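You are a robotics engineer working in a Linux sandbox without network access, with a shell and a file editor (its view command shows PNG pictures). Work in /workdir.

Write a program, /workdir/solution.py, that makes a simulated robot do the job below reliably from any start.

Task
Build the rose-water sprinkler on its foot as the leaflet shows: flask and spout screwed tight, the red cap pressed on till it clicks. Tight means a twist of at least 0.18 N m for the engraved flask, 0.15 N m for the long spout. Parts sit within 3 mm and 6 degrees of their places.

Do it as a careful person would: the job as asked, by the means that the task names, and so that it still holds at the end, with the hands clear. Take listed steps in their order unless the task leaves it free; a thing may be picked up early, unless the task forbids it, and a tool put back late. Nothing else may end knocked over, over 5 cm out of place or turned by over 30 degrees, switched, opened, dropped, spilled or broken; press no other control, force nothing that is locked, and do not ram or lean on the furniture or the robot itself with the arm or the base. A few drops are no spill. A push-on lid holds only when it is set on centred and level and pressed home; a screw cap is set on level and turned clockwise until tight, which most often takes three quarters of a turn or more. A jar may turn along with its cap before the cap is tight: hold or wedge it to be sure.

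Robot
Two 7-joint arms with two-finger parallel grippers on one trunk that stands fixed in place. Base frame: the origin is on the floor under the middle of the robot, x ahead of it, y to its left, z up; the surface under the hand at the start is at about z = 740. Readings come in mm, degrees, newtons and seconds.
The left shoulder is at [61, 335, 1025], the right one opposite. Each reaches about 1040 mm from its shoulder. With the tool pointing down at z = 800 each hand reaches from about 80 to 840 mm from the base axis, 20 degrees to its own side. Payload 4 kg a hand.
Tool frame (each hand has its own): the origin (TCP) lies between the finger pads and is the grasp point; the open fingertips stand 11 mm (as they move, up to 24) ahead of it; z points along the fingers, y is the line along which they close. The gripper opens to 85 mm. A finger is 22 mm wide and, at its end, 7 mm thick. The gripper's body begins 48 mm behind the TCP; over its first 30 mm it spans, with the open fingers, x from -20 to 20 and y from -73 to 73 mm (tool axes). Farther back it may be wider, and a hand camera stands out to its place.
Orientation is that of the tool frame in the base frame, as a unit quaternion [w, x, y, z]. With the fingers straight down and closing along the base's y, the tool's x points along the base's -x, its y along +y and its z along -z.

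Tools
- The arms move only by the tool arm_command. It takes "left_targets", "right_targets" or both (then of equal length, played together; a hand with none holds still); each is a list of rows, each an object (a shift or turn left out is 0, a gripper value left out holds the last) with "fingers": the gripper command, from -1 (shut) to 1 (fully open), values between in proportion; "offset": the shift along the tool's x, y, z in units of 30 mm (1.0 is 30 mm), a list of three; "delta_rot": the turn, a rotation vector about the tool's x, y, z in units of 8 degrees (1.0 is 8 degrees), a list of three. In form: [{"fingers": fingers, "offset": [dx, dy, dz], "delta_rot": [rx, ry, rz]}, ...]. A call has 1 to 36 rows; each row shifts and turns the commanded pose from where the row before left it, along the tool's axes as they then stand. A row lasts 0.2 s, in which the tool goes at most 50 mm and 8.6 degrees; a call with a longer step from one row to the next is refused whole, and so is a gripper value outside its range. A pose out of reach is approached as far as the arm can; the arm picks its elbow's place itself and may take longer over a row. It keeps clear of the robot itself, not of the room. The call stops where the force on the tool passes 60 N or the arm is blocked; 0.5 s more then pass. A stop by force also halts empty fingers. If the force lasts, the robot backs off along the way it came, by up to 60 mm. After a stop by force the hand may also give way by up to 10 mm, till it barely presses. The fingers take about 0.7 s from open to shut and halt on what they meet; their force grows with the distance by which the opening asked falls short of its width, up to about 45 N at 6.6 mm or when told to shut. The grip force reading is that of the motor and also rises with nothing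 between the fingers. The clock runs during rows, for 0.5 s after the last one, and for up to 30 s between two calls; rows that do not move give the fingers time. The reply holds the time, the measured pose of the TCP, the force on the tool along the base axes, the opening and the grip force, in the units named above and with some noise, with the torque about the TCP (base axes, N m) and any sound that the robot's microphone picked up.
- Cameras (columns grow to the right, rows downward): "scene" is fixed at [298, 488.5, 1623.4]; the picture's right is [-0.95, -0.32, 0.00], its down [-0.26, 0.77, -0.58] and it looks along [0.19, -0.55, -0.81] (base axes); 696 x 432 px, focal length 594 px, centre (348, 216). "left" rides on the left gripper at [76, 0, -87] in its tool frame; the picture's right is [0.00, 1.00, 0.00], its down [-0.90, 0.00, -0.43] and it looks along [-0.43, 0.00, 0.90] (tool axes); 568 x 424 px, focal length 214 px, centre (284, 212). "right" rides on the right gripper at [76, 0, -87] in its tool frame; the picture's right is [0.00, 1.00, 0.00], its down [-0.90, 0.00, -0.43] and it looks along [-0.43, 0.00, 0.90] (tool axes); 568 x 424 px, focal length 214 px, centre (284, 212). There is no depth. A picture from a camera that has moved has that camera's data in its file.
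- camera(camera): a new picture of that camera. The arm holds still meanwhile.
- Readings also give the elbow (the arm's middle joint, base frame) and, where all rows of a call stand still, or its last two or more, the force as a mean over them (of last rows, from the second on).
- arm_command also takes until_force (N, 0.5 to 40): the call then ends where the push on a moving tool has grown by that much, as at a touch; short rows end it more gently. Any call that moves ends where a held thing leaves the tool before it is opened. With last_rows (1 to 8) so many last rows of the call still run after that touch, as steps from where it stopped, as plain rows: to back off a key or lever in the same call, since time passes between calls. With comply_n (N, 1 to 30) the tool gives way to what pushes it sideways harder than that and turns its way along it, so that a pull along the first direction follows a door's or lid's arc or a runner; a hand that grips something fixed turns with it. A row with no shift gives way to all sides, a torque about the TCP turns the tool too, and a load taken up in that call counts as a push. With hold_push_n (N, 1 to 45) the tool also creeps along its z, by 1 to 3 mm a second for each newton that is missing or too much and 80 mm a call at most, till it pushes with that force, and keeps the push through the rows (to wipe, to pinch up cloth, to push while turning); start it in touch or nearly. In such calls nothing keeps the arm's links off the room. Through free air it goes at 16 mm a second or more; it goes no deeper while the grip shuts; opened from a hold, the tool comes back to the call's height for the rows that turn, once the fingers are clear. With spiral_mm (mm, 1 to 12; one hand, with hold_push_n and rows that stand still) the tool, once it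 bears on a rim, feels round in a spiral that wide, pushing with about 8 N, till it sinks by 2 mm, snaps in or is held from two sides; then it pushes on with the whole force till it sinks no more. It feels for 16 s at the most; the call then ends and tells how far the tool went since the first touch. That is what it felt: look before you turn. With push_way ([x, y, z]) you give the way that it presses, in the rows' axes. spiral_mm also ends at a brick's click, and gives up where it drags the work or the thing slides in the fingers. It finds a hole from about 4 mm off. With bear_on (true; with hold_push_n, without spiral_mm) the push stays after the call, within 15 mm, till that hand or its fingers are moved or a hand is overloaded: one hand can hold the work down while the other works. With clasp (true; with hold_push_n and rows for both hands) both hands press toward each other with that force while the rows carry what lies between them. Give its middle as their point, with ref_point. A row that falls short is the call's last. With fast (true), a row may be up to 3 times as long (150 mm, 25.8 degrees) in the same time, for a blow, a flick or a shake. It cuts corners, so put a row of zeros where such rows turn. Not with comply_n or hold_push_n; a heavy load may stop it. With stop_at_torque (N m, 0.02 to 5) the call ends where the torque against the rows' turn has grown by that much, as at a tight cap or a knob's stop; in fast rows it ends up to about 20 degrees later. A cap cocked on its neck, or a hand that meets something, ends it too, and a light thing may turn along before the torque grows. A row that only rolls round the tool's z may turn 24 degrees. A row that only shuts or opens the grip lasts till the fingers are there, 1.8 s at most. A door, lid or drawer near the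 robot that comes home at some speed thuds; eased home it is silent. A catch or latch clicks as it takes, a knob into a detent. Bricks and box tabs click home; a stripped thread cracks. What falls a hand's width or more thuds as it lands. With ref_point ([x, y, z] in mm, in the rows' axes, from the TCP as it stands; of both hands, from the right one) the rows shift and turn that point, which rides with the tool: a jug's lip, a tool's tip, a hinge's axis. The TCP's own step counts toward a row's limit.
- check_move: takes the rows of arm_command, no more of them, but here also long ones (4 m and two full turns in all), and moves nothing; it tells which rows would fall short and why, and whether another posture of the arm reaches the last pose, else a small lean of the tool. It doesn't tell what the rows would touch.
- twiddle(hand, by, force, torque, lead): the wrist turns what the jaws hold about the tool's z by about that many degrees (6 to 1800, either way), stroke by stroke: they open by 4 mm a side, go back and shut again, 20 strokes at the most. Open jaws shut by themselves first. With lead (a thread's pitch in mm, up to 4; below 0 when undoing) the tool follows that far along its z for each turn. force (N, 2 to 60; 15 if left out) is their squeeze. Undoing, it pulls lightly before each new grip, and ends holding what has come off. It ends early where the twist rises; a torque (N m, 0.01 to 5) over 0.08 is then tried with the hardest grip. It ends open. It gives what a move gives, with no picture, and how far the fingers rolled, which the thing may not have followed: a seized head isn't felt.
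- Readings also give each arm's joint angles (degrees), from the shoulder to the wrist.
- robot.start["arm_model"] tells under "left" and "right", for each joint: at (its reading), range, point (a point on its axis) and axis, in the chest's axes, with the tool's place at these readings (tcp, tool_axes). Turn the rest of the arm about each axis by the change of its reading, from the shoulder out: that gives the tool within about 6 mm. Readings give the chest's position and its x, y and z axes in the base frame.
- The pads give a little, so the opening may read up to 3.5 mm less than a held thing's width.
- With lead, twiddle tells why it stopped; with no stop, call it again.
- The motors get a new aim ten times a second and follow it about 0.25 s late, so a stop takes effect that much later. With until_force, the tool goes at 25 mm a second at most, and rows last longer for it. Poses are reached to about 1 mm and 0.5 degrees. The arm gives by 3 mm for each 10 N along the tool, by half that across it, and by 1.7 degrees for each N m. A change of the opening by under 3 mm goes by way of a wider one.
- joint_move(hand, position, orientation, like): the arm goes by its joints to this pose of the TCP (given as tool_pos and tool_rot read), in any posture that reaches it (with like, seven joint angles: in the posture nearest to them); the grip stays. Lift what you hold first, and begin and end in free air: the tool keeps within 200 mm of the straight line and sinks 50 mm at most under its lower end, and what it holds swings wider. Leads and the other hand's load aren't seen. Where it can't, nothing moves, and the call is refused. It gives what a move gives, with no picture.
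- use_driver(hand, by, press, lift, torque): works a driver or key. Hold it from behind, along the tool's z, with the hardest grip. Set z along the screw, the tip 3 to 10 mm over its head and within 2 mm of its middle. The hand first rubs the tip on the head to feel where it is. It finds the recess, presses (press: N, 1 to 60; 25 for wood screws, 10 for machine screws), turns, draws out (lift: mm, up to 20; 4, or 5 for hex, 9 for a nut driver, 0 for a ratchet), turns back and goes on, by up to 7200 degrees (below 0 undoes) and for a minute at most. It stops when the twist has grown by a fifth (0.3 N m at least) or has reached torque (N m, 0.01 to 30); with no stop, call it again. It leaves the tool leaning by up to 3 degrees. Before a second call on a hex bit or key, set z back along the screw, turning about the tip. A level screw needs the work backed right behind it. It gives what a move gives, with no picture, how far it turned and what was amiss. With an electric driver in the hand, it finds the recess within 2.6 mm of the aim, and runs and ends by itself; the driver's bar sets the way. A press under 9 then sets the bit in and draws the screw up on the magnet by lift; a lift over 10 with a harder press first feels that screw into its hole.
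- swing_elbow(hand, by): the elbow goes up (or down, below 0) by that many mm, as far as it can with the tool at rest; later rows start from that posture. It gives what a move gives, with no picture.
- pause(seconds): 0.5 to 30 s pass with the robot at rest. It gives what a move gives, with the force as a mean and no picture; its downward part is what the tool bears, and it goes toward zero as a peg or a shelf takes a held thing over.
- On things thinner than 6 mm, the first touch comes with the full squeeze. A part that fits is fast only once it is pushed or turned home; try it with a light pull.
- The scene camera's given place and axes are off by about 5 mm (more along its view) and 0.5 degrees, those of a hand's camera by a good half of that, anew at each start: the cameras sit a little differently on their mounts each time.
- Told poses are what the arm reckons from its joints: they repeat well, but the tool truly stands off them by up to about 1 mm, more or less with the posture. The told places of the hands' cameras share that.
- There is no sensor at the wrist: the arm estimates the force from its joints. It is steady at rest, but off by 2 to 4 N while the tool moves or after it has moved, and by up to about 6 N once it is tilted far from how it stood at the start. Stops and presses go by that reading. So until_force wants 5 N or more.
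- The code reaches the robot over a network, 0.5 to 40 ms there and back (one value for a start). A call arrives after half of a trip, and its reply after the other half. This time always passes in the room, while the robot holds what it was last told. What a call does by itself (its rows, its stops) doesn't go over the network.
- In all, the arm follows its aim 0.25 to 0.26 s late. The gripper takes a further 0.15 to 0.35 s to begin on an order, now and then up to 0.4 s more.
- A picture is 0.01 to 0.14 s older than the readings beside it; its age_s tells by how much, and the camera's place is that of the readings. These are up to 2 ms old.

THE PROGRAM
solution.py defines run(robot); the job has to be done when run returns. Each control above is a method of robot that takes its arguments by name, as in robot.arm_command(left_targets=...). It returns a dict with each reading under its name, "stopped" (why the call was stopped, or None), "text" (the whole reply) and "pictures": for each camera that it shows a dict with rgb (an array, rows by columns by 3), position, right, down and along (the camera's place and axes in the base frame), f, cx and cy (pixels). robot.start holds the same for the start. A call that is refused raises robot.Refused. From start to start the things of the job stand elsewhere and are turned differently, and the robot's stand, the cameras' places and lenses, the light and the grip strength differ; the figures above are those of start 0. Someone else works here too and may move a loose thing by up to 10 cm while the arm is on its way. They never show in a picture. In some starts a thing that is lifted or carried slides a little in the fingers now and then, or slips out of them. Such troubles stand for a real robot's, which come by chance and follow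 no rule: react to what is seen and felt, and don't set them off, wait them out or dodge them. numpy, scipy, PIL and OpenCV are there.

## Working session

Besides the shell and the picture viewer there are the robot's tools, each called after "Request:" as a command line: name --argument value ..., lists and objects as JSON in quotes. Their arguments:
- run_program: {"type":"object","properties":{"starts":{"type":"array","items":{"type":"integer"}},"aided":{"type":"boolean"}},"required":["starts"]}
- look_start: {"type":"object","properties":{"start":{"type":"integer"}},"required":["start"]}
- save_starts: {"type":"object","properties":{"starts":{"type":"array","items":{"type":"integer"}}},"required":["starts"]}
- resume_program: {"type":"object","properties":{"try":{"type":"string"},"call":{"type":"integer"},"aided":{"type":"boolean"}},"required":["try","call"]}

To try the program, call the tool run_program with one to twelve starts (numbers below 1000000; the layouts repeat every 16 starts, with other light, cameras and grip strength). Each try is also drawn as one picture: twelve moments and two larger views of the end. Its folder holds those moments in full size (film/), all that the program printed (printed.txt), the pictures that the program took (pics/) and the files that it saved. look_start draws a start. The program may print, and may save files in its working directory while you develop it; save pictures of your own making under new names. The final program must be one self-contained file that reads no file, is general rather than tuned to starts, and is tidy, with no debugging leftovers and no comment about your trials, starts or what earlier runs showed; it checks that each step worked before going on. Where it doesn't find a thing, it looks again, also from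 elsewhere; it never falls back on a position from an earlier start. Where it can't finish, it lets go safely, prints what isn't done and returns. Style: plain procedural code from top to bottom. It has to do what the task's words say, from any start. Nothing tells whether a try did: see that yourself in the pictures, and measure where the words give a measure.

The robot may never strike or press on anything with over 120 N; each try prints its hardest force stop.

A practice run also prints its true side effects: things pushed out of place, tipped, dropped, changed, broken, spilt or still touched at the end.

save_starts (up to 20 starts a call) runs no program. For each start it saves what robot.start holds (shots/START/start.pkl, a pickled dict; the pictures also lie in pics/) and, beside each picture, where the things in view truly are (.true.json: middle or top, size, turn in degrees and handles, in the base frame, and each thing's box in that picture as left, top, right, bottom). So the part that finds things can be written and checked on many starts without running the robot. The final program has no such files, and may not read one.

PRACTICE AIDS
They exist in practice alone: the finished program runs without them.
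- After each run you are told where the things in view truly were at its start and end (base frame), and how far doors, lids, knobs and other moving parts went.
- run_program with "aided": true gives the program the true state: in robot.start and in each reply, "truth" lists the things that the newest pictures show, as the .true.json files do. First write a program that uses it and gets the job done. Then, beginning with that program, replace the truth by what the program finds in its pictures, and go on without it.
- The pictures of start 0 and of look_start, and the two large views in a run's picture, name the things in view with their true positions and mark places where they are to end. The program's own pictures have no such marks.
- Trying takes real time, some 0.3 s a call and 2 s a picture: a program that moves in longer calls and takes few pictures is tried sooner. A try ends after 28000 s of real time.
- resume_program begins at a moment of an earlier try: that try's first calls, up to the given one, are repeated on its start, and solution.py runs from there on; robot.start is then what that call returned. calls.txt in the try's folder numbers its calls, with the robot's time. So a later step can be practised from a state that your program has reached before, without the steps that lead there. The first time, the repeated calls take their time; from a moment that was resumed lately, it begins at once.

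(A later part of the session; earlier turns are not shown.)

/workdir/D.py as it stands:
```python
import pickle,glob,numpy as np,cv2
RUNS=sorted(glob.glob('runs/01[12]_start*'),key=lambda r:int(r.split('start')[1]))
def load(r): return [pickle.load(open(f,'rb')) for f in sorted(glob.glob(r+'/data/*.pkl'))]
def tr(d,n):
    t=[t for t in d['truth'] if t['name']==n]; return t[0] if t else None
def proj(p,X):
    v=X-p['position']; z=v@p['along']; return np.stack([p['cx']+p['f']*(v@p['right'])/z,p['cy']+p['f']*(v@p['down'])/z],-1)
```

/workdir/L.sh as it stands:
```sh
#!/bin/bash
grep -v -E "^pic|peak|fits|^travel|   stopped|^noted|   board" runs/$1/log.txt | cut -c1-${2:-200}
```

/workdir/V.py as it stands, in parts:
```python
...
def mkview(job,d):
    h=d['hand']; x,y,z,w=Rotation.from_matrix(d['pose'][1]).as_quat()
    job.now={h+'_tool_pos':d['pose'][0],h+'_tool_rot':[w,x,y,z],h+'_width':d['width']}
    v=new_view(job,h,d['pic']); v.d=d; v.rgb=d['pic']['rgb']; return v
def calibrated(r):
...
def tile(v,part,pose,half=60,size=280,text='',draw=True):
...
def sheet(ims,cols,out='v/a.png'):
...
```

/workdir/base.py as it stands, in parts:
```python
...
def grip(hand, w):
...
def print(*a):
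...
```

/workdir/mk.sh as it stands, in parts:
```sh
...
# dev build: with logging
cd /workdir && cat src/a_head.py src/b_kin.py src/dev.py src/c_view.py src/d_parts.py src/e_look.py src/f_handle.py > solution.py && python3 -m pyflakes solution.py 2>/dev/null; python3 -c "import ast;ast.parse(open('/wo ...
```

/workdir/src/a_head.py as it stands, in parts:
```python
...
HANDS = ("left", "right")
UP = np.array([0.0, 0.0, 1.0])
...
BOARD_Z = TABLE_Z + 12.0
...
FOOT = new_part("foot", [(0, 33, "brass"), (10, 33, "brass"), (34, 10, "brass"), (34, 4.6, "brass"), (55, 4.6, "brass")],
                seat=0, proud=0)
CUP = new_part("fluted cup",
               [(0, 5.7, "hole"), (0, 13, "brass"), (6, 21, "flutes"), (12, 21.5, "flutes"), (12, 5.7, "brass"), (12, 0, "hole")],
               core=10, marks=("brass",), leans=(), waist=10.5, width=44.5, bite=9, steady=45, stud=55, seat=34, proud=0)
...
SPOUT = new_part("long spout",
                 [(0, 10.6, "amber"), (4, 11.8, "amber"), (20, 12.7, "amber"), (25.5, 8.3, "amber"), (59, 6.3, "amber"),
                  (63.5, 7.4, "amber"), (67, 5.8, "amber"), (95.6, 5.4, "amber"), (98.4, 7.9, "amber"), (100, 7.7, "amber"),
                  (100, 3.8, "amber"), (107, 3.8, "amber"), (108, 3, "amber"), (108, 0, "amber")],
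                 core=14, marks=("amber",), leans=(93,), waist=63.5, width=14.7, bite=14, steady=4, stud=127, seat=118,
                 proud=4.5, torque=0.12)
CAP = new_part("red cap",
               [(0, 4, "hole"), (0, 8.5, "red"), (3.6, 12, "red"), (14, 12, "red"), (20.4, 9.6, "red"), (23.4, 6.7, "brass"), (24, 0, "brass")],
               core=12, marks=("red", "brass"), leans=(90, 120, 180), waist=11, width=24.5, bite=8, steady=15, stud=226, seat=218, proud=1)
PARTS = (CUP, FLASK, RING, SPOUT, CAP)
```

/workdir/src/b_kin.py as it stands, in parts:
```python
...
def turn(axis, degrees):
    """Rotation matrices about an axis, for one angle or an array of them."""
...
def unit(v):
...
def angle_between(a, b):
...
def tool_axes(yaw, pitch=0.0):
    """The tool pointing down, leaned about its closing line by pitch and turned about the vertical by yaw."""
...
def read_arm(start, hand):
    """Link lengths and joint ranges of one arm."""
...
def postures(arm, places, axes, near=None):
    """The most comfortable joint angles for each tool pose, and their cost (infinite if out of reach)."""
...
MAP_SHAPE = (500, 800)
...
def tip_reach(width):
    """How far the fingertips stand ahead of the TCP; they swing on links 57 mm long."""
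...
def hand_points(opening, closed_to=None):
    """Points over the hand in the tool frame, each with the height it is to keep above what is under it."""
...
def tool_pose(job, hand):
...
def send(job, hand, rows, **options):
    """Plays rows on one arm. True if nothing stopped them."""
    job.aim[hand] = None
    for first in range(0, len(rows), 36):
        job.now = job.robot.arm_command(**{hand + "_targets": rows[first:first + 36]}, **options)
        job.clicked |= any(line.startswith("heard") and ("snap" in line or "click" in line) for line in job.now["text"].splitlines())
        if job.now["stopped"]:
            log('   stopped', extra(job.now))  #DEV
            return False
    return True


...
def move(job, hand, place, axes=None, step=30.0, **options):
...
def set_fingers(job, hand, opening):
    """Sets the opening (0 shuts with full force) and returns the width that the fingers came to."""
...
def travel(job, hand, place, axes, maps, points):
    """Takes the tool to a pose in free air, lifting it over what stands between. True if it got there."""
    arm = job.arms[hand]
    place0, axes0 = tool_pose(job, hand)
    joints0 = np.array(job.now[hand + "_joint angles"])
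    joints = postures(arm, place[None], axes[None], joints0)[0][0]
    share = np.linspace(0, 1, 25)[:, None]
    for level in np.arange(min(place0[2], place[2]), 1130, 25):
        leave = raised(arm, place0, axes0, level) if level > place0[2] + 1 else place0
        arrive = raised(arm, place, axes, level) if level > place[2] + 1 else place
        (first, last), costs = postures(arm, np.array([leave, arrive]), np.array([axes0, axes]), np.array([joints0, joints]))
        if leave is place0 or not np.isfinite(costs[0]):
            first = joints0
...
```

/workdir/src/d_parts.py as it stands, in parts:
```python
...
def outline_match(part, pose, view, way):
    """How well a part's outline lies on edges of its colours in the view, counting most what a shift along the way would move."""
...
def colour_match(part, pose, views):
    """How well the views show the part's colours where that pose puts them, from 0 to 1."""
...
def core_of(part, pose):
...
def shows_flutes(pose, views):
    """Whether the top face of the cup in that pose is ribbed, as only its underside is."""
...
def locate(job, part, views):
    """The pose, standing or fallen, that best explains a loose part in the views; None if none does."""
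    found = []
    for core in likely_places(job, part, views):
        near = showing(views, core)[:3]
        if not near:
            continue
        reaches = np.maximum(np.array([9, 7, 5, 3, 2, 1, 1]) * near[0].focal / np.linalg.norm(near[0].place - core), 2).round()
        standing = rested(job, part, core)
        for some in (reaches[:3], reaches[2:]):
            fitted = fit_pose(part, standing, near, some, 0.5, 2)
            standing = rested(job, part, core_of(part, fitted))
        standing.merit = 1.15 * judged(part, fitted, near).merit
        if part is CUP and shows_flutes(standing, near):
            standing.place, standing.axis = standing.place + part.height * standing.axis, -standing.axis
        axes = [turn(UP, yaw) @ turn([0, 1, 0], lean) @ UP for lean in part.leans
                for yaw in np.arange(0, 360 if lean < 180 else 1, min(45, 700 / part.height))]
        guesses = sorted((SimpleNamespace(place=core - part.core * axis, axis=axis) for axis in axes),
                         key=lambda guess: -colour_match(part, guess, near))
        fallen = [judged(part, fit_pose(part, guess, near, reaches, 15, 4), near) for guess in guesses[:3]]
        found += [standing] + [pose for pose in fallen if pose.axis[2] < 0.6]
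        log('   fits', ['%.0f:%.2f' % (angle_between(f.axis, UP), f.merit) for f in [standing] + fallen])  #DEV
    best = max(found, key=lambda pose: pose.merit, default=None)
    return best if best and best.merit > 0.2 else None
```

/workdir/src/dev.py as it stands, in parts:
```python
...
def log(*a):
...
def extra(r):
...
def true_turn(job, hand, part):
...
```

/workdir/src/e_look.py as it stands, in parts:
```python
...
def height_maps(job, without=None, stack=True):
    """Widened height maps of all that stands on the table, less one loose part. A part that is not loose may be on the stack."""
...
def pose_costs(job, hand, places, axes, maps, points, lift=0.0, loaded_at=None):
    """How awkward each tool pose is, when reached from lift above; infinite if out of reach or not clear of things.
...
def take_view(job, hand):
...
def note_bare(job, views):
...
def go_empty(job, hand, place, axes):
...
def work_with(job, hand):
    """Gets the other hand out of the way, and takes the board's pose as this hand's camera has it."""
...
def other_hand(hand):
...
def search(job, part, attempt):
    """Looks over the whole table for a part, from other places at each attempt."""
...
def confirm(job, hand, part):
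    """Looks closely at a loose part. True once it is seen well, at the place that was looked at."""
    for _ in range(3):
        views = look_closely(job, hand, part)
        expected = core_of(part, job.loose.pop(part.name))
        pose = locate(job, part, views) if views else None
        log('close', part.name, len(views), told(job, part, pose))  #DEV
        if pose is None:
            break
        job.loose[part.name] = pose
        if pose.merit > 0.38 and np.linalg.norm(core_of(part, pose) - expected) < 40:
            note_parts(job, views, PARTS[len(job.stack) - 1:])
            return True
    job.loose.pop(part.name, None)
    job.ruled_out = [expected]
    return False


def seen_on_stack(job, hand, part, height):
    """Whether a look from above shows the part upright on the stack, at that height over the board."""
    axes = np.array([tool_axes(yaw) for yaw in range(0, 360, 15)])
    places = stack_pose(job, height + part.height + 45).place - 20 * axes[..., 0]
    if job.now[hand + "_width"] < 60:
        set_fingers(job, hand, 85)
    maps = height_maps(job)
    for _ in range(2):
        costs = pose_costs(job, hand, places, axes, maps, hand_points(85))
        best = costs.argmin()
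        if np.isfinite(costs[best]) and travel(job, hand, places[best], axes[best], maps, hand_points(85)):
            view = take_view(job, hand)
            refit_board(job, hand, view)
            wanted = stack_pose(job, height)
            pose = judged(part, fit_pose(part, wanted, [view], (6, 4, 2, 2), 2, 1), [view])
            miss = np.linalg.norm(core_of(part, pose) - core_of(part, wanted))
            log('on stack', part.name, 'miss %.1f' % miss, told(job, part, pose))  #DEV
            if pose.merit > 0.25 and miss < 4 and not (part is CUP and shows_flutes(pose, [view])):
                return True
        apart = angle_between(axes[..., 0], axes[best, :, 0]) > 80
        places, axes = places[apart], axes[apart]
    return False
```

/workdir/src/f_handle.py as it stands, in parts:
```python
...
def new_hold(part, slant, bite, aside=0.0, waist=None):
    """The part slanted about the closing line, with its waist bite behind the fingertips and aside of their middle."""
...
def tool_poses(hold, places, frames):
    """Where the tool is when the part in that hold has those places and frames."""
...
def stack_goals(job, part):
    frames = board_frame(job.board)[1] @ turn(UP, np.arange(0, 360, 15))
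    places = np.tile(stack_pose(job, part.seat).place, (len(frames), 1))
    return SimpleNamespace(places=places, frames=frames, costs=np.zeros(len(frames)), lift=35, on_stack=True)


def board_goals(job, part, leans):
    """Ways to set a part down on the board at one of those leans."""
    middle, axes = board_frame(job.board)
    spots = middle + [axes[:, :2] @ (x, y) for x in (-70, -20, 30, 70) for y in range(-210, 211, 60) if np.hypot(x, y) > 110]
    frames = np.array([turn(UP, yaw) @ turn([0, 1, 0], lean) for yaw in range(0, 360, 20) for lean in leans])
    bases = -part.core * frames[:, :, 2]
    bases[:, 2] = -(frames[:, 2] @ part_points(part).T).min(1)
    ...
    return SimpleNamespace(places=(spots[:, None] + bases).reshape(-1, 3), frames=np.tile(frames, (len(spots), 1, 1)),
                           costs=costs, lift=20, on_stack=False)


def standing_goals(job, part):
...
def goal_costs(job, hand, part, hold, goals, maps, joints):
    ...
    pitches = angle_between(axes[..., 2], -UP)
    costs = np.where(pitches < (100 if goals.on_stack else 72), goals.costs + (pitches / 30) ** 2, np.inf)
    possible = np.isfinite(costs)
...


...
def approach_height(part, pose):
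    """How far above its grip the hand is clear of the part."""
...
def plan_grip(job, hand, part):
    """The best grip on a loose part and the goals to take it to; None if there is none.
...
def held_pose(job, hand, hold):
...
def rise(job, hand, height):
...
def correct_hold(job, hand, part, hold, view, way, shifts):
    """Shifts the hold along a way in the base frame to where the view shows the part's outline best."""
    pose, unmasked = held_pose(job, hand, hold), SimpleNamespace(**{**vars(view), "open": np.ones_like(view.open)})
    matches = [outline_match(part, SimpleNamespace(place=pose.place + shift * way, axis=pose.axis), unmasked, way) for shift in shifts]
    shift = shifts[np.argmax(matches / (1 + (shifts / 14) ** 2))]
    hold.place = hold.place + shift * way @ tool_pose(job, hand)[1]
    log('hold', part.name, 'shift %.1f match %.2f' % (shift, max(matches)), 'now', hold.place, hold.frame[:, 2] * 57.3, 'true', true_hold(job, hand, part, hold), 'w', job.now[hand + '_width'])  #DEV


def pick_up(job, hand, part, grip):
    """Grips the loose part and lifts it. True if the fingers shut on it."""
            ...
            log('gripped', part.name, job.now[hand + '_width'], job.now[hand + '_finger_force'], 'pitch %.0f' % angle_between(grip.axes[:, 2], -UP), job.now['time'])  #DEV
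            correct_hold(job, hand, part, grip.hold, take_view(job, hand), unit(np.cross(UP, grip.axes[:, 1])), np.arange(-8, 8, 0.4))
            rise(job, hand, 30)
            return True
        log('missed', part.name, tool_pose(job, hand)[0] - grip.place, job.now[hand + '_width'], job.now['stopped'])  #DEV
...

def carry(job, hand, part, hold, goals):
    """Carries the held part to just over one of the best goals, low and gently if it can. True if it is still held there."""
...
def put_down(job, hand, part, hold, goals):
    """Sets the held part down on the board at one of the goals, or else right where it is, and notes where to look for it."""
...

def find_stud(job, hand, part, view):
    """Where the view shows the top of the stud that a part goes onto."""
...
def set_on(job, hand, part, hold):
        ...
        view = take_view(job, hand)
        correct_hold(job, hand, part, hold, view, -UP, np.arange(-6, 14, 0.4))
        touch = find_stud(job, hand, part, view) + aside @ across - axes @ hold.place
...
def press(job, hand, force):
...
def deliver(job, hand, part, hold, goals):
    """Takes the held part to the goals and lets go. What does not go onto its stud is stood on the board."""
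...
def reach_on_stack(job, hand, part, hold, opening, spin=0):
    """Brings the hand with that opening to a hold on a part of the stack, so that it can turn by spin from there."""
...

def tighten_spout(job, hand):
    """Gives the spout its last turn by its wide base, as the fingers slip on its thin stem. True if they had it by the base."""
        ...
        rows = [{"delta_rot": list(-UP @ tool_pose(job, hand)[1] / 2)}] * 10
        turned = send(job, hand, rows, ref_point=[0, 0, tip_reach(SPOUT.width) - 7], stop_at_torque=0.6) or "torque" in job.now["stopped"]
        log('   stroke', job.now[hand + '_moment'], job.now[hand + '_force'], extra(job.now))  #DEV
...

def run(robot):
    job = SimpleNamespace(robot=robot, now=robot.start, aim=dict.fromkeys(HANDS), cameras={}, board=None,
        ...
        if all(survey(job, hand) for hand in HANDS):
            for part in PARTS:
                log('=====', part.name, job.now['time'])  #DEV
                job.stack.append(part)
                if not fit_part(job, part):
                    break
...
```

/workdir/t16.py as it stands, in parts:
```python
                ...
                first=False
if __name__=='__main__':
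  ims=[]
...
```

```bash
cd /workdir && cp -r src src_ctx5 && python3 - <<'EOF'
import re
def sub(path, old, new, cnt=1):
    s=open(path).read()
    assert s.count(old)>=1, (path, old)
    if cnt==1: assert s.count(old)==1, (path, old, s.count(old))
    open(path,'w').write(s.replace(old,new))
F='src/f_handle.py'; D='src/d_parts.py'; E='src/e_look.py'
sub(D,'''        if part is CUP and shows_flutes(standing, near):
            standing.place, standing.axis = standing.place + part.height * standing.axis, -standing.axis
''','''        standing.upturned = part is CUP and shows_flutes(standing, near)
''')
sub(E,'''        if pose.merit > 0.38 and np.linalg.norm(core_of(part, pose) - expected) < 40:
''','''        if pose.merit > 0.38 and colour_match(part, pose, views[-1:]) > 0.3 and np.linalg.norm(core_of(part, pose) - expected) < 40:
''')
sub(F,'''    matches = [outline_match(part, SimpleNamespace(place=pose.place + shift * way, axis=pose.axis), unmasked, way) for shift in shifts]
    shift = shifts[np.argmax(matches / (1 + (shifts / 14) ** 2))]
''','''    poses = [SimpleNamespace(place=pose.place + shift * way, axis=pose.axis) for shift in shifts]
    matches = [outline_match(part, pose, unmasked, way) * colour_match(part, pose, [unmasked]) for pose in poses]
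    shift = shifts[np.argmax(matches * (1 + 0.25 * np.exp(-shifts ** 2 / 4)) / (1 + (shifts / 30) ** 2))]
''')
sub(F,'''            correct_hold(job, hand, part, grip.hold, take_view(job, hand), unit(np.cross(UP, grip.axes[:, 1])), np.arange(-8, 8, 0.4))
            rise(job, hand, 30)
''','''            view = take_view(job, hand)
            correct_hold(job, hand, part, grip.hold, view, unit(np.cross(UP, grip.axes[:, 1])), np.arange(-8, 8, 0.4))
            correct_hold(job, hand, part, grip.hold, view, grip.axes[:, 1], np.arange(-1.2, 1.3, 0.2))
            rise(job, hand, 25)
''')
sub(F,'np.arange(-6, 14, 0.4)','np.arange(-6, 20, 0.4)')
sub(F,'lift=35, on_stack=True)','lift=35, pitch=100, on_stack=True)')
sub(F,'costs=costs, lift=20, on_stack=False)','costs=costs, lift=20, pitch=72, on_stack=False)')
sub(F,'pitches < (100 if goals.on_stack else 72)','pitches < goals.pitch')
sub(F,'stop_at_torque=0.6','stop_at_torque=1.0')
sub(F,'''def find_stud(job''','''def turn_over(job, hand, hold):
    """Passes the upturned cup to the other hand, which takes it from its open side and stands it on the board."""
    other, other_hold, flip = other_hand(hand), new_hold(CUP, 0, 7), turn(unit([1, 1, 0]), 180)
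    maps, points = height_maps(job, without=CUP), hand_points(CUP.width + 16)
    spots = [(x, y, BOARD_Z + height) for x in (400, 480, 560) for y in (-50, 50) for height in (130, 180, 240)]
    frames = [turn(UP, yaw) @ turn([1, 0, 0], -90 * job.arms[hand].side) @ turn(UP, roll)
              for yaw in (-25, 0, 25) for roll in range(0, 360, 30)]
    places, frames = np.repeat(spots, len(frames), 0), np.tile(frames, (len(spots), 1, 1))
    costs = pose_costs(job, other, *tool_poses(other_hold, places + CUP.height * frames[..., 2], frames @ flip), maps, points + [0, 0, 0, 20])
    goals = SimpleNamespace(places=places, frames=frames, costs=costs + places[:, 2] / 40, lift=0, pitch=100, on_stack=False)
    if carry(job, hand, CUP, hold, goals):
        pose = held_pose(job, hand, hold)
        place, axes = tool_poses(other_hold, pose.place + CUP.height * pose.axis, tool_pose(job, hand)[1] @ hold.frame @ flip)
        set_fingers(job, other, CUP.width + 16)
        if travel(job, other, place - 60 * axes[:, 2], axes, maps, points):
            if move(job, other, place, axes, step=5, until_force=8) and abs(set_fingers(job, other, 0) - CUP.width) < 5:
                hand, other, hold = other, hand, other_hold
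            log('handed', hand, job.now['left_width'], job.now['right_width'], job.now['left_force'], job.now['right_force'])  #DEV
            set_fingers(job, other, CUP.width + 16)
            place, axes = tool_pose(job, other)
            move(job, other, place - 60 * axes[:, 2])
        work_with(job, hand)
    put_down(job, hand, CUP, hold, standing_goals(job, CUP))


def find_stud(job''')
sub(F,'''def tighten_spout(job, hand):''','''def tighten_spout(job, hand, part):''')
s=open(F).read()
a=s.index('def tighten_spout'); b=s.index('def run(robot)')
new='''def tighten_by_base(job, hand, part):
    """Gives the spout its last turn by its wide base, as the fingers slip on its thin stem. True if they had it by the base."""
    if not reach_on_stack(job, hand, part, new_hold(part, 40, 7, waist=17), 45, -40):
        return False
    turned = abs(set_fingers(job, hand, 0) - 2 * part.radius) < 3
    log('bulb', job.now[hand + '_width'], job.now[hand + '_finger_force'])  #DEV
    if turned:
        rows = [{"delta_rot": list(-UP @ tool_pose(job, hand)[1] / 2)}] * 10
        turned = send(job, hand, rows, ref_point=[0, 0, tip_reach(part.width) - 7], stop_at_torque=1.0) or "torque" in job.now["stopped"]
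        log('   stroke', job.now[hand + '_moment'], job.now[hand + '_force'], extra(job.now))  #DEV
    set_fingers(job, hand, 45)
    log('   turned', true_turn(job, hand, SPOUT))  #DEV
    rise(job, hand, part.height + 15)
    return turned


def press_home(job, hand, part):
    """Presses on the cap with the shut fingertips. True if it clicked."""
    if reach_on_stack(job, hand, part, new_hold(part, 0, -3, waist=part.height + part.proud), 0):
        press(job, hand, 22)
        rise(job, hand, 40)
    return job.clicked


def fit_part(job, part, fastenings):
    """Finds a loose part, takes it to the stack and fastens it there in those steps. True once it is fast and seen in its place."""
    hand, swap, job.missed_grips = HANDS[0], False, []
    for attempt in range(20):
        if part.name in job.loose:
            hand = HANDS[int(job.loose[part.name].place[1] < 0) ^ swap]
            if not work_with(job, hand) or not confirm(job, hand, part):
                continue
            plan = plan_grip(job, hand, part)
            swap = plan is None and not swap
            if not plan or not pick_up(job, hand, part, plan[0]):
                continue
            if part is CUP and job.loose[part.name].upturned:
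                turn_over(job, hand, plan[0].hold)
            else:
                deliver(job, hand, part, plan[0].hold, plan[1])
        elif not work_with(job, hand) or not seen_on_stack(job, hand, part, part.seat + part.proud * (screw_down in fastenings)):
            search(job, part, attempt)
        elif not fastenings or part is CAP and job.clicked:
            return True
        elif fastenings[0](job, hand, part):
            fastenings = fastenings[1:]
    return False


'''
s=s[:a]+new+s[b:]
s=s.replace('''            for part in PARTS:
                log('=====''','''            for part, fastenings in zip(PARTS, ([], [screw_down], [], [screw_down, tighten_by_base], [press_home])):
                log('=====''').replace('if not fit_part(job, part):','if not fit_part(job, part, fastenings):')
open(F,'w').write(s)
EOF
sed -n '/^def fit_part/,$p' src/f_handle.py | tail -25
```

```text
            search(job, part, attempt)
        elif not fastenings or part is CAP and job.clicked:
            return True
        elif fastenings[0](job, hand, part):
            fastenings = fastenings[1:]
    return False


def run(robot):
    job = SimpleNamespace(robot=robot, now=robot.start, aim=dict.fromkeys(HANDS), cameras={}, board=None,
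                          arms={hand: read_arm(robot.start, hand) for hand in HANDS}, bare=np.zeros(MAP_SHAPE, np.float32),
                          loose={}, ruled_out=[], missed_grips=[], stack=[FOOT], clicked=False)
    missing = list(PARTS)
    begin(job)  #DEV
    if find_board(job):
        if all(survey(job, hand) for hand in HANDS):
            for part, fastenings in zip(PARTS, ([], [screw_down], [], [screw_down, tighten_by_base], [press_home])):
                log('=====', part.name, job.now['time'])  #DEV
                job.stack.append(part)
                if not fit_part(job, part, fastenings):
                    break
                missing.remove(part)
        for hand in HANDS:
            park(job, hand)
    print("Not fitted: " + ", ".join(part.name for part in missing) if missing else "The sprinkler is built.")
```

```bash
cd /workdir && cat > t9.py <<'EOF'
exec(open('V.py').read())
import time
VERB=len(sys.argv)>2
log=(lambda *a:print('      ',*a)) if VERB else (lambda *a:None)
extra=lambda r:''
st=pickle.load(open('shots/0/start.pkl','rb'))
class Fake:
    class Refused(Exception): pass
    def __init__(s,job): s.job=job; s.now={k:v for k,v in st.items() if k.startswith(('left_','right_','time'))}; s.now.update(text='',stopped=None); s.jump=0; s.top=0
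    def put(s,h,p,R,near):
        j,c=postures(s.job.arms[h],p[None],R[None],np.array(near)); x,y,z,w=Rotation.from_matrix(R).as_quat()
        s.now=dict(s.now); s.now[h+'_tool_pos']=p; s.now[h+'_tool_rot']=[w,x,y,z]
        if np.isfinite(c[0]): s.jump=max(s.jump,abs(j[0]-near).max()); s.now[h+'_joint angles']=j[0]
        else: s.jump=999
        s.top=max(s.top,p[2])
    def arm_command(s,**k):
        for h in HANDS:
            for row in k.get(h+'_targets',[]):
                w,x,y,z=s.now[h+'_tool_rot']; R=Rotation.from_quat([x,y,z,w]).as_matrix(); p=np.array(s.now[h+'_tool_pos'])
                if 'fingers' in row: s.now[h+'_width']=max((row['fingers']+1)*42.5,s.width)
                s.put(h,p+R@np.array(row.get('offset',[0,0,0]))*30,R@Rotation.from_rotvec(np.array(row.get('delta_rot',[0,0,0]))*8.,degrees=True).as_matrix(),s.now[h+'_joint angles'])
        return s.now
    def joint_move(s,hand,position,orientation,like):
        w,x,y,z=orientation; s.put(hand,np.array(position),Rotation.from_quat([x,y,z,w]).as_matrix(),like); s.jm+=1; return s.now
def setup(r):
    job,V=calibrated(r); job.board=job.boards['left']
    job.arms={h:read_arm(st,h) for h in HANDS}; job.bare=np.zeros(MAP_SHAPE,np.float32); job.loose={}; job.stack=[FOOT]; job.missed_grips=[]
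    job.aim=dict.fromkeys(HANDS); job.clicked=False
    note_bare(job,V)
    for part in PARTS:
        vs=[v for v in V if v.d['tag']==part.name][:2]
        job.board=job.boards[vs[0].d['hand']]
        p=locate(job,part,vs)
        if p is None or p.merit<.33: p=locate(job,part,[v for v in V if v.d['tag']==part.name][1:])
        job.loose[part.name]=p
    for h in HANDS: job.cameras[h].board=job.board
    job.robot=Fake(job); job.now=job.robot.now; job.robot.jm=0
    return job
def grab(job,hand,part):
    pose=job.loose[part.name]; R=job.robot; R.width=part.width
    work_with(job,hand); go_empty(job,hand,core_of(part,pose)+150*UP,tool_axes(0))
    plan=plan_grip(job,hand,part)
    if plan is None: print('  ',part.name,hand,'NO PLAN',pose.place,angle_between(pose.axis,UP)); return None
    g,goals=plan
    if not travel(job,hand,g.place+approach_height(part,pose)*UP,g.axes,height_maps(job),hand_points(part.width+16)): print('   NO WAY to grip'); return None
    move(job,hand,g.place,g.axes,step=5); set_fingers(job,hand,0); rise(job,hand,25); R.jump=R.top=R.jm=0
    return plan
def tell(job,hand,part):
    t=time.time(); pose=job.loose[part.name]; plan=grab(job,hand,part); R=job.robot
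    if plan is None: return None
    g,goals=plan; t1=time.time()
    ok=carry(job,hand,part,g.hold,goals); e=held_pose(job,hand,g.hold)
    w=g.hold.place+part.waist*g.hold.frame[:,2]
    print('   %-14s %-5s tilt %3.0f pitch %2.0f bite %.1f aside %2.0f cost %.1f | %s %s lean %3.0f pitch %2.0f at %s top %.0f jump %.0f jm %d  %.1fs %.1fs'%(part.name,hand,angle_between(pose.axis,UP),angle_between(g.axes[:,2],-UP),tip_reach(part.width)-w[2],w[0],g.cost,'ok' if ok else 'FAIL','stack' if goals.on_stack else 'board',angle_between(e.axis,UP),angle_between(tool_pose(job,hand)[1][:,2],-UP),e.place.round(),R.top,R.jump,R.jm,t1-t,time.time()-t1),flush=True)
    rise(job,hand,60)
    return e.place-goals.lift*UP,e.axis,goals.on_stack
def fit(job,part):
        for k in range(3):
            pose=job.loose[part.name]; hand=HANDS[int(pose.place[1]<0)]
            res=tell(job,hand,part) or tell(job,other_hand(hand),part)
            if res is None or res[2]: break
            ax=res[1]
            job.loose[part.name]=SimpleNamespace(place=res[0] if ax[2]<.6 else np.append(res[0][:2],BOARD_Z),axis=ax if ax[2]<.6 else UP)
if __name__=='__main__':
  for r in RUNS[int(sys.argv[1])::2]:
    job=setup(r); print(r)
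    for part in PARTS:
        job.stack.append(part); fit(job,part)
        del job.loose[part.name]
EOF
export OMP_NUM_THREADS=1; (timeout 560 python3 t9.py 0 > v/t9_0.txt 2>&1 &) ; timeout 560 python3 t9.py 1 > v/t9_1.txt 2>&1; sleep 5; cat v/t9_0.txt v/t9_1.txt | cut -c1-170
```

```text
runs/012_start16
   fluted cup     right tilt   0 pitch  0 bite 9.0 aside  0 cost 1.5 | ok stack lean   0 pitch  0 at [515. -21. 821.] top 844 jump 2 jm 0  1.1s 1.1s
   engraved flask left  tilt   0 pitch  0 bite 9.0 aside  0 cost 1.6 | ok stack lean   0 pitch  0 at [515. -21. 833.] top 873 jump 2 jm 0  1.1s 0.9s
   blue ring      left  tilt   0 pitch  0 bite 6.5 aside  0 cost 1.6 | ok stack lean   0 pitch  0 at [515. -21. 893.] top 918 jump 3 jm 0  1.0s 1.6s
   long spout     right tilt   0 pitch  0 bite 14.0 aside  0 cost 1.4 | ok stack lean   0 pitch  0 at [515. -21. 905.] top 979 jump 3 jm 0  1.2s 1.4s
   red cap        left  tilt   0 pitch  0 bite 8.0 aside  0 cost 1.5 | ok stack lean   0 pitch  0 at [ 515.  -21. 1005.] top 1032 jump 3 jm 0  1.1s 2.6s
runs/011_start18
   fluted cup     left  tilt   0 pitch  0 bite 9.0 aside  0 cost 1.5 | ok stack lean   0 pitch  0 at [514.  29. 821.] top 844 jump 2 jm 0  1.1s 0.9s
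   engraved flask left  tilt  85 pitch 11 bite 9.0 aside  0 cost 1.9 | ok board lean 115 pitch 19 at [424. 102. 814.] top 843 jump 2 jm 0  2.6s 1.1s
   engraved flask left  tilt 115 pitch 55 bite 9.0 aside  0 cost 5.3 | ok board lean   5 pitch 55 at [446. 241. 772.] top 815 jump 5 jm 0  3.1s 1.1s
   engraved flask left  tilt   0 pitch  0 bite 9.0 aside  0 cost 1.8 | ok stack lean   0 pitch  0 at [514.  29. 833.] top 873 jump 2 jm 0  1.0s 0.9s
   blue ring      right tilt   0 pitch  0 bite 6.5 aside  0 cost 1.5 | ok stack lean   0 pitch  0 at [514.  29. 893.] top 922 jump 3 jm 0  1.1s 1.7s
   long spout     right tilt   0 pitch  0 bite 14.0 aside  0 cost 1.4 | ok stack lean   0 pitch  0 at [514.  29. 905.] top 979 jump 4 jm 0  1.0s 1.4s
   red cap right NO PLAN [ 699.63 -117.88  758.47] 122.5433481889584
   red cap left NO PLAN [ 699.63 -117.88  758.47] 122.5433481889584
runs/012_start20
   fluted cup     right tilt   0 pitch  0 bite 9.0 aside  0 cost 3.2 | ok stack lean   0 pitch  0 at [415. -69. 821.] top 844 jump 2 jm 0  1.1s 1.2s
   engraved flask left  tilt   0 pitch  0 bite 9.0 aside  0 cost 1.5 | ok stack lean   0 pitch  0 at [415. -69. 833.] top 873 jump 2 jm 0  1.2s 1.0s
   blue ring      right tilt   0 pitch  0 bite 6.5 aside  0 cost 1.9 | ok stack lean   0 pitch  0 at [415. -69. 893.] top 922 jump 3 jm 0  1.1s 1.8s
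   long spout     right tilt   0 pitch  0 bite 14.0 aside  0 cost 1.5 | ok stack lean   0 pitch  0 at [415. -69. 905.] top 979 jump 3 jm 0  1.0s 1.4s
   red cap        right tilt 121 pitch 55 bite 3.6 aside  0 cost 13.2 | ok board lean  15 pitch 51 at [ 396. -222.  774.] top 797 jump 139 jm 0  2.9s 1.6s
   red cap        right tilt   0 pitch  0 bite 8.0 aside  0 cost 2.4 | ok stack lean   0 pitch  0 at [ 415.  -69. 1005.] top 1032 jump 3 jm 0  1.0s 2.2s
runs/012_start22
   fluted cup     left  tilt   0 pitch  0 bite 9.0 aside  0 cost 1.4 | ok stack lean   0 pitch  0 at [564. -70. 821.] top 844 jump 3 jm 0  1.1s 0.9s
   engraved flask right tilt   0 pitch 10 bite 9.0 aside  0 cost 3.8 | ok stack lean   0 pitch 10 at [564. -70. 833.] top 872 jump 3 jm 0  1.0s 1.1s
   blue ring      right tilt   0 pitch  0 bite 6.5 aside  0 cost 4.5 | ok stack lean   0 pitch  0 at [564. -70. 893.] top 922 jump 5 jm 0  1.0s 1.6s
   long spout     right tilt   0 pitch  0 bite 14.0 aside  0 cost 1.5 | ok stack lean   0 pitch  0 at [564. -70. 905.] top 979 jump 2 jm 0  1.0s 1.4s
   red cap        right tilt   0 pitch  0 bite 8.0 aside  0 cost 2.2 | ok stack lean   0 pitch  0 at [ 564.  -70. 1005.] top 1032 jump 3 jm 0  1.0s 2.8s
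runs/011_start24
   fluted cup     left  tilt   0 pitch  0 bite 9.0 aside  0 cost 2.0 | ok stack lean   0 pitch  0 at [466. -68. 821.] top 844 jump 3 jm 0  1.1s 0.8s
   engraved flask left  tilt 118 pitch 26 bite 6.3 aside -5 cost 8.6 | ok board lean 115 pitch 29 at [490. 116. 815.] top 836 jump 6 jm 0  2.3s 1.0s
   engraved flask left  tilt 115 pitch 61 bite 9.0 aside  0 cost 6.6 | ok board lean   0 pitch 54 at [445. 142. 772.] top 815 jump 5 jm 0  3.0s 1.1s
   engraved flask left  tilt   0 pitch  0 bite 9.0 aside  0 cost 1.6 | ok stack lean   0 pitch  0 at [466. -68. 833.] top 873 jump 2 jm 0  1.1s 1.0s
   blue ring      right tilt  38 pitch 10 bite 6.5 aside -5 cost 10.2 | ok board lean  20 pitch 28 at [ 399. -280.  776.] top 801 jump 1 jm 0  3.0s 0.9s
   blue ring      right tilt   0 pitch  0 bite 6.5 aside  0 cost 2.6 | ok stack lean   0 pitch  0 at [466. -68. 893.] top 922 jump 4 jm 0  1.0s 1.5s
   long spout     right tilt   0 pitch  0 bite 14.0 aside  0 cost 1.4 | ok stack lean   0 pitch  0 at [466. -68. 905.] top 979 jump 3 jm 0  1.0s 1.4s
   red cap        left  tilt   0 pitch  0 bite 8.0 aside  0 cost 2.6 | ok stack lean   0 pitch  0 at [ 466.  -68. 1005.] top 1032 jump 5 jm 0  1.1s 3.2s
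runs/012_start28
   fluted cup     left  tilt  16 pitch 13 bite 4.1 aside  0 cost 7.7 | ok board lean   0 pitch 18 at [636. 139. 772.] top 804 jump 3 jm 0  2.9s 1.1s
   fluted cup     left  tilt   0 pitch  0 bite 9.0 aside  0 cost 1.4 | ok stack lean   0 pitch  0 at [565. -71. 821.] top 844 jump 2 jm 0  0.9s 1.1s
   engraved flask right tilt   0 pitch  0 bite 9.0 aside  0 cost 1.6 | ok stack lean   0 pitch  0 at [565. -71. 833.] top 873 jump 3 jm 0  1.0s 1.0s
   blue ring      right tilt   0 pitch  0 bite 6.5 aside  0 cost 1.6 | ok stack lean   0 pitch  0 at [565. -70. 893.] top 922 jump 3 jm 0  1.0s 1.5s
   long spout     right tilt   0 pitch  0 bite 14.0 aside  0 cost 1.5 | ok stack lean   0 pitch  0 at [565. -70. 905.] top 979 jump 2 jm 0  0.9s 1.4s
   red cap        right tilt   0 pitch  0 bite 8.0 aside  0 cost 2.2 | ok stack lean   0 pitch  0 at [ 565.  -70. 1005.] top 1032 jump 5 jm 0  1.0s 2.7s
runs/012_start30
   fluted cup     left  tilt   0 pitch  0 bite 9.0 aside  0 cost 2.5 | ok stack lean   0 pitch  0 at [463.  30. 821.] top 844 jump 2 jm 0  1.0s 1.1s
   engraved flask left  tilt   0 pitch  0 bite 9.0 aside  0 cost 1.7 | ok stack lean   0 pitch  0 at [463.  30. 833.] top 873 jump 3 jm 0  1.0s 1.0s
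   blue ring      right tilt   0 pitch  0 bite 6.5 aside  0 cost 2.0 | ok stack lean   0 pitch  0 at [463.  30. 893.] top 922 jump 3 jm 0  1.1s 1.7s
runs/012_start17
   fluted cup     left  tilt   0 pitch  0 bite 9.0 aside  0 cost 4.8 | ok stack lean   0 pitch  0 at [413.  81. 821.] top 844 jump 3 jm 0  1.0s 0.9s
   engraved flask right tilt   0 pitch  0 bite 9.0 aside  0 cost 2.6 | ok stack lean   0 pitch  0 at [413.  81. 833.] top 873 jump 2 jm 0  1.1s 1.1s
   blue ring      right tilt   0 pitch  0 bite 6.5 aside  0 cost 3.9 | ok stack lean   0 pitch  0 at [413.  81. 893.] top 922 jump 3 jm 0  1.0s 1.9s
   long spout     right tilt   0 pitch  0 bite 14.0 aside  0 cost 1.4 | ok stack lean   0 pitch  0 at [413.  81. 905.] top 979 jump 4 jm 0  1.0s 1.4s
   red cap        right tilt   0 pitch  0 bite 8.0 aside  0 cost 3.1 | ok stack lean   0 pitch  0 at [ 413.   81. 1005.] top 1032 jump 4 jm 0  0.9s 1.8s
runs/012_start19
   fluted cup     right tilt   0 pitch  0 bite 9.0 aside  0 cost 1.4 | ok stack lean   0 pitch  0 at [464.  32. 821.] top 844 jump 1 jm 0  1.1s 1.0s
   engraved flask left  tilt   0 pitch  0 bite 9.0 aside  0 cost 2.3 | ok stack lean   0 pitch  0 at [464.  32. 833.] top 873 jump 3 jm 0  1.1s 1.0s
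   blue ring      left  tilt   0 pitch  0 bite 6.5 aside  0 cost 3.5 | ok stack lean   0 pitch  0 at [464.  32. 893.] top 922 jump 3 jm 0  1.0s 2.0s
   long spout     right tilt   0 pitch  0 bite 14.0 aside  0 cost 1.3 | ok stack lean   0 pitch  0 at [464.  32. 905.] top 979 jump 3 jm 0  1.1s 1.4s
   red cap        right tilt   0 pitch  0 bite 8.0 aside  0 cost 2.6 | ok stack lean   0 pitch  0 at [ 464.   32. 1005.] top 1032 jump 4 jm 0  1.0s 1.8s
runs/012_start21
   fluted cup     left  tilt   0 pitch  0 bite 9.0 aside  0 cost 3.0 | ok stack lean   0 pitch  0 at [465.  81. 821.] top 844 jump 2 jm 0  1.1s 0.9s
   engraved flask left  tilt 101 pitch 13 bite 9.0 aside  0 cost 2.0 | ok board lean 115 pitch  1 at [530. 146. 814.] top 860 jump 4 jm 0  2.6s 1.3s
   engraved flask left  tilt 115 pitch 61 bite 9.0 aside  0 cost 6.7 | ok board lean   0 pitch 54 at [445. 291. 772.] top 816 jump 4 jm 0  3.3s 1.3s
   engraved flask left  tilt   0 pitch  0 bite 9.0 aside  0 cost 2.1 | ok stack lean   0 pitch  0 at [465.  81. 833.] top 873 jump 2 jm 0  1.0s 0.9s
   blue ring      right tilt   0 pitch  0 bite 6.5 aside  0 cost 3.9 | ok stack lean   0 pitch  0 at [465.  81. 893.] top 922 jump 17 jm 0  1.1s 1.8s
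   long spout     right tilt   0 pitch  0 bite 14.0 aside  0 cost 1.3 | ok stack lean   0 pitch  0 at [465.  81. 905.] top 979 jump 4 jm 0  1.0s 1.4s
   red cap        right tilt   0 pitch  0 bite 8.0 aside  0 cost 1.4 | ok stack lean   0 pitch  0 at [ 465.   81. 1005.] top 1032 jump 4 jm 0  1.0s 1.8s
runs/012_start23
   fluted cup     left  tilt   0 pitch  0 bite 9.0 aside  0 cost 1.4 | ok stack lean   0 pitch  0 at [514. -69. 821.] top 844 jump 2 jm 0  1.1s 0.8s
   engraved flask right tilt  98 pitch 16 bite 9.0 aside  0 cost 4.4 | ok board lean 115 pitch  1 at [ 432. -256.  814.] top 812 jump 5 jm 0  2.7s 1.5s
   engraved flask right tilt 115 pitch 61 bite 9.0 aside  0 cost 6.7 | ok board lean   0 pitch 54 at [ 445. -279.  771.] top 823 jump 5 jm 0  3.4s 1.2s
   engraved flask right tilt   0 pitch  0 bite 9.0 aside  0 cost 2.0 | ok stack lean   0 pitch  0 at [514. -69. 833.] top 873 jump 2 jm 0  1.0s 1.3s
   blue ring      right tilt   0 pitch  0 bite 6.5 aside  0 cost 1.9 | ok stack lean   0 pitch  0 at [514. -69. 893.] top 918 jump 4 jm 0  1.0s 1.6s
   long spout     right tilt   0 pitch  0 bite 14.0 aside  0 cost 1.4 | ok stack lean   0 pitch  0 at [514. -69. 905.] top 979 jump 4 jm 0  1.0s 1.4s
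   red cap        right tilt   0 pitch  0 bite 8.0 aside  0 cost 2.3 | ok stack lean   0 pitch  0 at [ 513.  -69. 1005.] top 1032 jump 3 jm 0  1.0s 3.0s
runs/012_start27
   fluted cup     right tilt   0 pitch  0 bite 9.0 aside  0 cost 3.0 | ok stack lean   0 pitch  0 at [465. -71. 821.] top 844 jump 2 jm 0  1.1s 0.9s
   engraved flask left  tilt   0 pitch  0 bite 9.0 aside  0 cost 2.1 | ok stack lean   0 pitch  0 at [465. -71. 833.] top 873 jump 3 jm 0  1.1s 0.9s
   blue ring      right tilt   0 pitch  0 bite 6.5 aside  0 cost 2.4 | ok stack lean   0 pitch  0 at [465. -71. 893.] top 922 jump 5 jm 0  1.1s 1.6s
   long spout     right tilt   0 pitch  0 bite 14.0 aside  0 cost 1.4 | ok stack lean   0 pitch  0 at [465. -71. 905.] top 979 jump 3 jm 0  1.0s 1.4s
   red cap        right tilt  89 pitch 35 bite 5.6 aside  0 cost 7.3 | ok board lean  15 pitch 39 at [ 398. -282.  774.] top 800 jump 8 jm 0  4.2s 0.9s
   red cap        right tilt   0 pitch  0 bite 8.0 aside  0 cost 2.7 | ok stack lean   0 pitch  0 at [ 465.  -71. 1005.] top 1032 jump 5 jm 0  0.9s 1.8s
runs/012_start29
   fluted cup     right tilt   0 pitch  0 bite 9.0 aside  0 cost 1.9 | ok stack lean   0 pitch  0 at [464. -70. 821.] top 844 jump 2 jm 0  1.1s 1.0s
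   engraved flask left  tilt   0 pitch  0 bite 9.0 aside  0 cost 1.4 | ok stack lean   0 pitch  0 at [464. -70. 833.] top 873 jump 2 jm 0  1.1s 1.0s
   blue ring      right tilt   0 pitch  0 bite 6.5 aside  0 cost 3.0 | ok stack lean   0 pitch  0 at [464. -70. 893.] top 922 jump 3 jm 0  1.1s 1.9s
   long spout     right tilt   0 pitch  0 bite 14.0 aside  0 cost 1.4 | ok stack lean   0 pitch  0 at [464. -70. 905.] top 979 jump 2 jm 0  1.0s 1.4s
   red cap        left  tilt   0 pitch  0 bite 8.0 aside  0 cost 1.6 | ok stack lean   0 pitch  0 at [ 463.  -70. 1005.] top 1032 jump 3 jm 0  1.1s 2.2s
runs/012_start31
   fluted cup     left  tilt   0 pitch  0 bite 9.0 aside  0 cost 1.7 | ok stack lean   0 pitch  0 at [565.  31. 821.] top 844 jump 2 jm 0  1.1s 1.0s
   engraved flask left  tilt   0 pitch  0 bite 9.0 aside  0 cost 1.5 | ok stack lean   0 pitch  0 at [565.  31. 833.] top 873 jump 3 jm 0  1.0s 1.0s
   blue ring      right tilt   0 pitch  0 bite 6.5 aside  0 cost 2.6 | ok stack lean   0 pitch  0 at [565.  31. 893.] top 918 jump 3 jm 0  1.1s 1.6s
   long spout     right tilt   0 pitch  0 bite 14.0 aside  0 cost 1.4 | ok stack lean   0 pitch  0 at [565.  31. 905.] top 979 jump 2 jm 0  1.0s 1.4s
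   red cap        right tilt   0 pitch  0 bite 8.0 aside  0 cost 4.1 | ok stack lean   0 pitch  0 at [ 565.   31. 1005.] top 1032 jump 2 jm 0  0.9s 2.2s
```

```bash
cd /workdir && ./L.sh 013_start34 200 | sed -n '/===== red cap/,$p' | head -20; python3 - <<'EOF'
import json,glob
for s in (2,4,11):
    for f in glob.glob('/workdir/shots/%d/pics/*scene*.true.json'%s):
        for t in json.load(open(f)) if isinstance(json.load(open(f)),list) else json.load(open(f)).get('things',[]):
            if t['name'] in('red cap','leaflet') or 'leaf' in t['name']: print(s,{k:v for k,v in t.items() if k!='box'})
EOF
cat > t21.py <<'EOF'
exec(open('t9.py').read().split("if __name__")[0])
log=lambda *a:print('     ',*a)
r=sys.argv[1]
job=setup(r); job.stack=[FOOT,*PARTS]
job.loose={'red cap':job.loose['red cap']}
print(job.loose)
job2,V=calibrated(r); vs=[v for v in V if v.d['tag']=='red cap']
print([ (t['centre'],t['tilt']) for t in vs[0].d['truth'] if t['name']=='red cap'])
sheet([tile(v,CAP,job.loose['red cap'],60,400) for v in vs],3)
fit(job,CAP)
EOF
OMP_NUM_THREADS=1 python3 t21.py runs/011_start18 2>&1 | grep -v -E "peak|fits|ribs" | cut -c1-200
```

```text
===== red cap 613.9
close red cap 2 mid [ 692.9 -115.   751.4] tilt 89 az 171 merit 0.38 TRUE [691.0, -115.0, 752.0] tilt 90
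close red cap 2 mid [ 692.5 -114.8  751.6] tilt 84 az 169 merit 0.50 TRUE [691.0, -115.0, 752.0] tilt 90
plan red cap right stage 0 grips 87 [12.3  inf 12.4  inf 15.  13.1  inf  inf  inf 12.3 14.5  inf]
gripped red cap 24.8 21.0 pitch 36 644.2
hold red cap want [ 8.2  0.  27.7] [-42.6   0.  -38.3] seen [ 8.9 -0.8 28.2] [-42.6  -0.  -38.3] 0.36 true ('mid', array([-0.4,  0.5, 19.3]), 'tilt', 90) w 24.8
hold red cap want [ 8.2  0.  27.7] [-42.6   0.  -38.3] seen [12.6  0.5 23.6] [-43.7   0.6 -37.1] 0.26 true ('mid', array([ 1.8,  1.3, 20. ]), 'tilt', 6) w 24.8
put down red cap namespace(place=array([588. , 236. , 753.8]), axis=array([-0.,  0.,  1.])) stopped in row 16 (right hand): the force on the tool changed by as much as was asked; the commanded pose no
close red cap 2 mid [585.5 238.4 764. ] tilt 0 az 0 merit 0.46 TRUE [586.0, 239.0, 764.0] tilt 0
plan red cap left stage 0 grips 45 [2.8 4.3 4.5 4.5 5.7 5.1 5.6 6. ]
gripped red cap 24.8 20.6 pitch 0 690.6
hold red cap want [ 0.   0.  26.9] [  0.    0.  -57.3] seen [-0.6  0.2 26.9] [  0.1  -0.  -57.3] 0.63 true ('mid', array([ 0.6,  0.2, 14.8]), 'tilt', 1) w 24.8
hold red cap want [ 0.   0.  26.9] [  0.    0.  -57.3] seen [-0.1  0.3 26.9] [  0.2  -0.1 -57.3] 0.49 true ('mid', array([ 0.2,  0.7, 14.3]), 'tilt', 1) w 24.8
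lowered red cap above rest -0.3 [-1.3, -1.7, 0.8] stopped in row 6 (left hand): the force on the tool changed by as much as was asked; the commanded pose now lies on the row's line, as far along as th
press 13 [514.9  30.5 996.1] [-1.1, -1.4, 12.9] heard: snap
on stack red cap miss 1.1 mid [515.   30.2 982. ] tilt 0 az -149 merit 0.60 TRUE [515.0, 30.0, 982.0] tilt 0
2 {'name': 'red cap', 'centre': [691.0, -115.0, 752.0], 'size': [25.0, 25.0, 24.0], 'yaw': 73.0, 'tilt': 90, 'foot_top_z': [738.0, 767.0]}
4 {'name': 'red cap', 'centre': [593.0, -88.0, 752.0], 'size': [25.0, 25.0, 24.0], 'yaw': 92.0, 'tilt': 90, 'foot_top_z': [735.0, 770.0]}
4 {'name': 'sprinkler leaflet', 'centre': [748.0, -98.0, 873.0], 'size': [420.0, 193.0, 265.0], 'yaw': -70.0, 'tilt': 0, 'foot_top_z': [740.0, 1005.0]}
11 {'name': 'red cap', 'centre': [363.0, -391.0, 753.0], 'size': [25.0, 25.0, 24.0], 'yaw': -58.0, 'tilt': 90, 'foot_top_z': [736.0, 769.0]}
{'red cap': namespace(place=array([ 699.63, -117.88,  758.47]), axis=array([-0.83,  0.13, -0.54]), support=np.float64(0.638275574221557), merit=np.float64(0.5007944761244844))}
[([691.0, -115.0, 752.0], 90)]
      travel left [ 330.  470. 1020.] [ 330.  470. 1020.] want [-27.41   1.6   -0.   110.05   0.    68.35 147.41] got [-27.41   1.6   -0.   110.05   0.    68.35 147.41] 0.0 None
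      travel right [ 689.64 -116.29  902.01] [ 689.64 -116.29  902.01] want [  8.83  59.6  -33.93  40.75  28.89  85.19 149.73] got [  8.83  59.6  -33.93  40.75  28.89  85.19 149.73] 0.0 None
      plan red cap right stage 0 grips 93 [inf inf inf inf inf inf inf inf inf inf inf inf]
      plan red cap right stage 1 grips 93 [inf inf inf inf inf inf inf inf inf inf inf inf]
   red cap right NO PLAN [ 699.63 -117.88  758.47] 122.5433481889584
      travel right [ 330. -470. 1020.] [ 330. -470. 1020.] want [-27.44   1.57   0.   110.08  -0.    68.35 147.44] got [-27.44   1.57   0.   110.08  -0.    68.35 147.44] 0.0 None
      travel left [622.6  -68.77 927.01] [ 689.64 -116.29  902.01] want [ 32.55  63.63 -16.03  22.64  14.37  94.5  141.32] got [ 32.55  63.63 -16.03  22.64  14.37  94.5  141.32] 0.0 None
      plan red cap left stage 0 grips 78 [inf inf inf inf inf inf inf inf inf inf inf inf]
      plan red cap left stage 1 grips 78 [inf inf inf inf inf inf inf inf inf inf inf inf]
   red cap left NO PLAN [ 699.63 -117.88  758.47] 122.5433481889584
```

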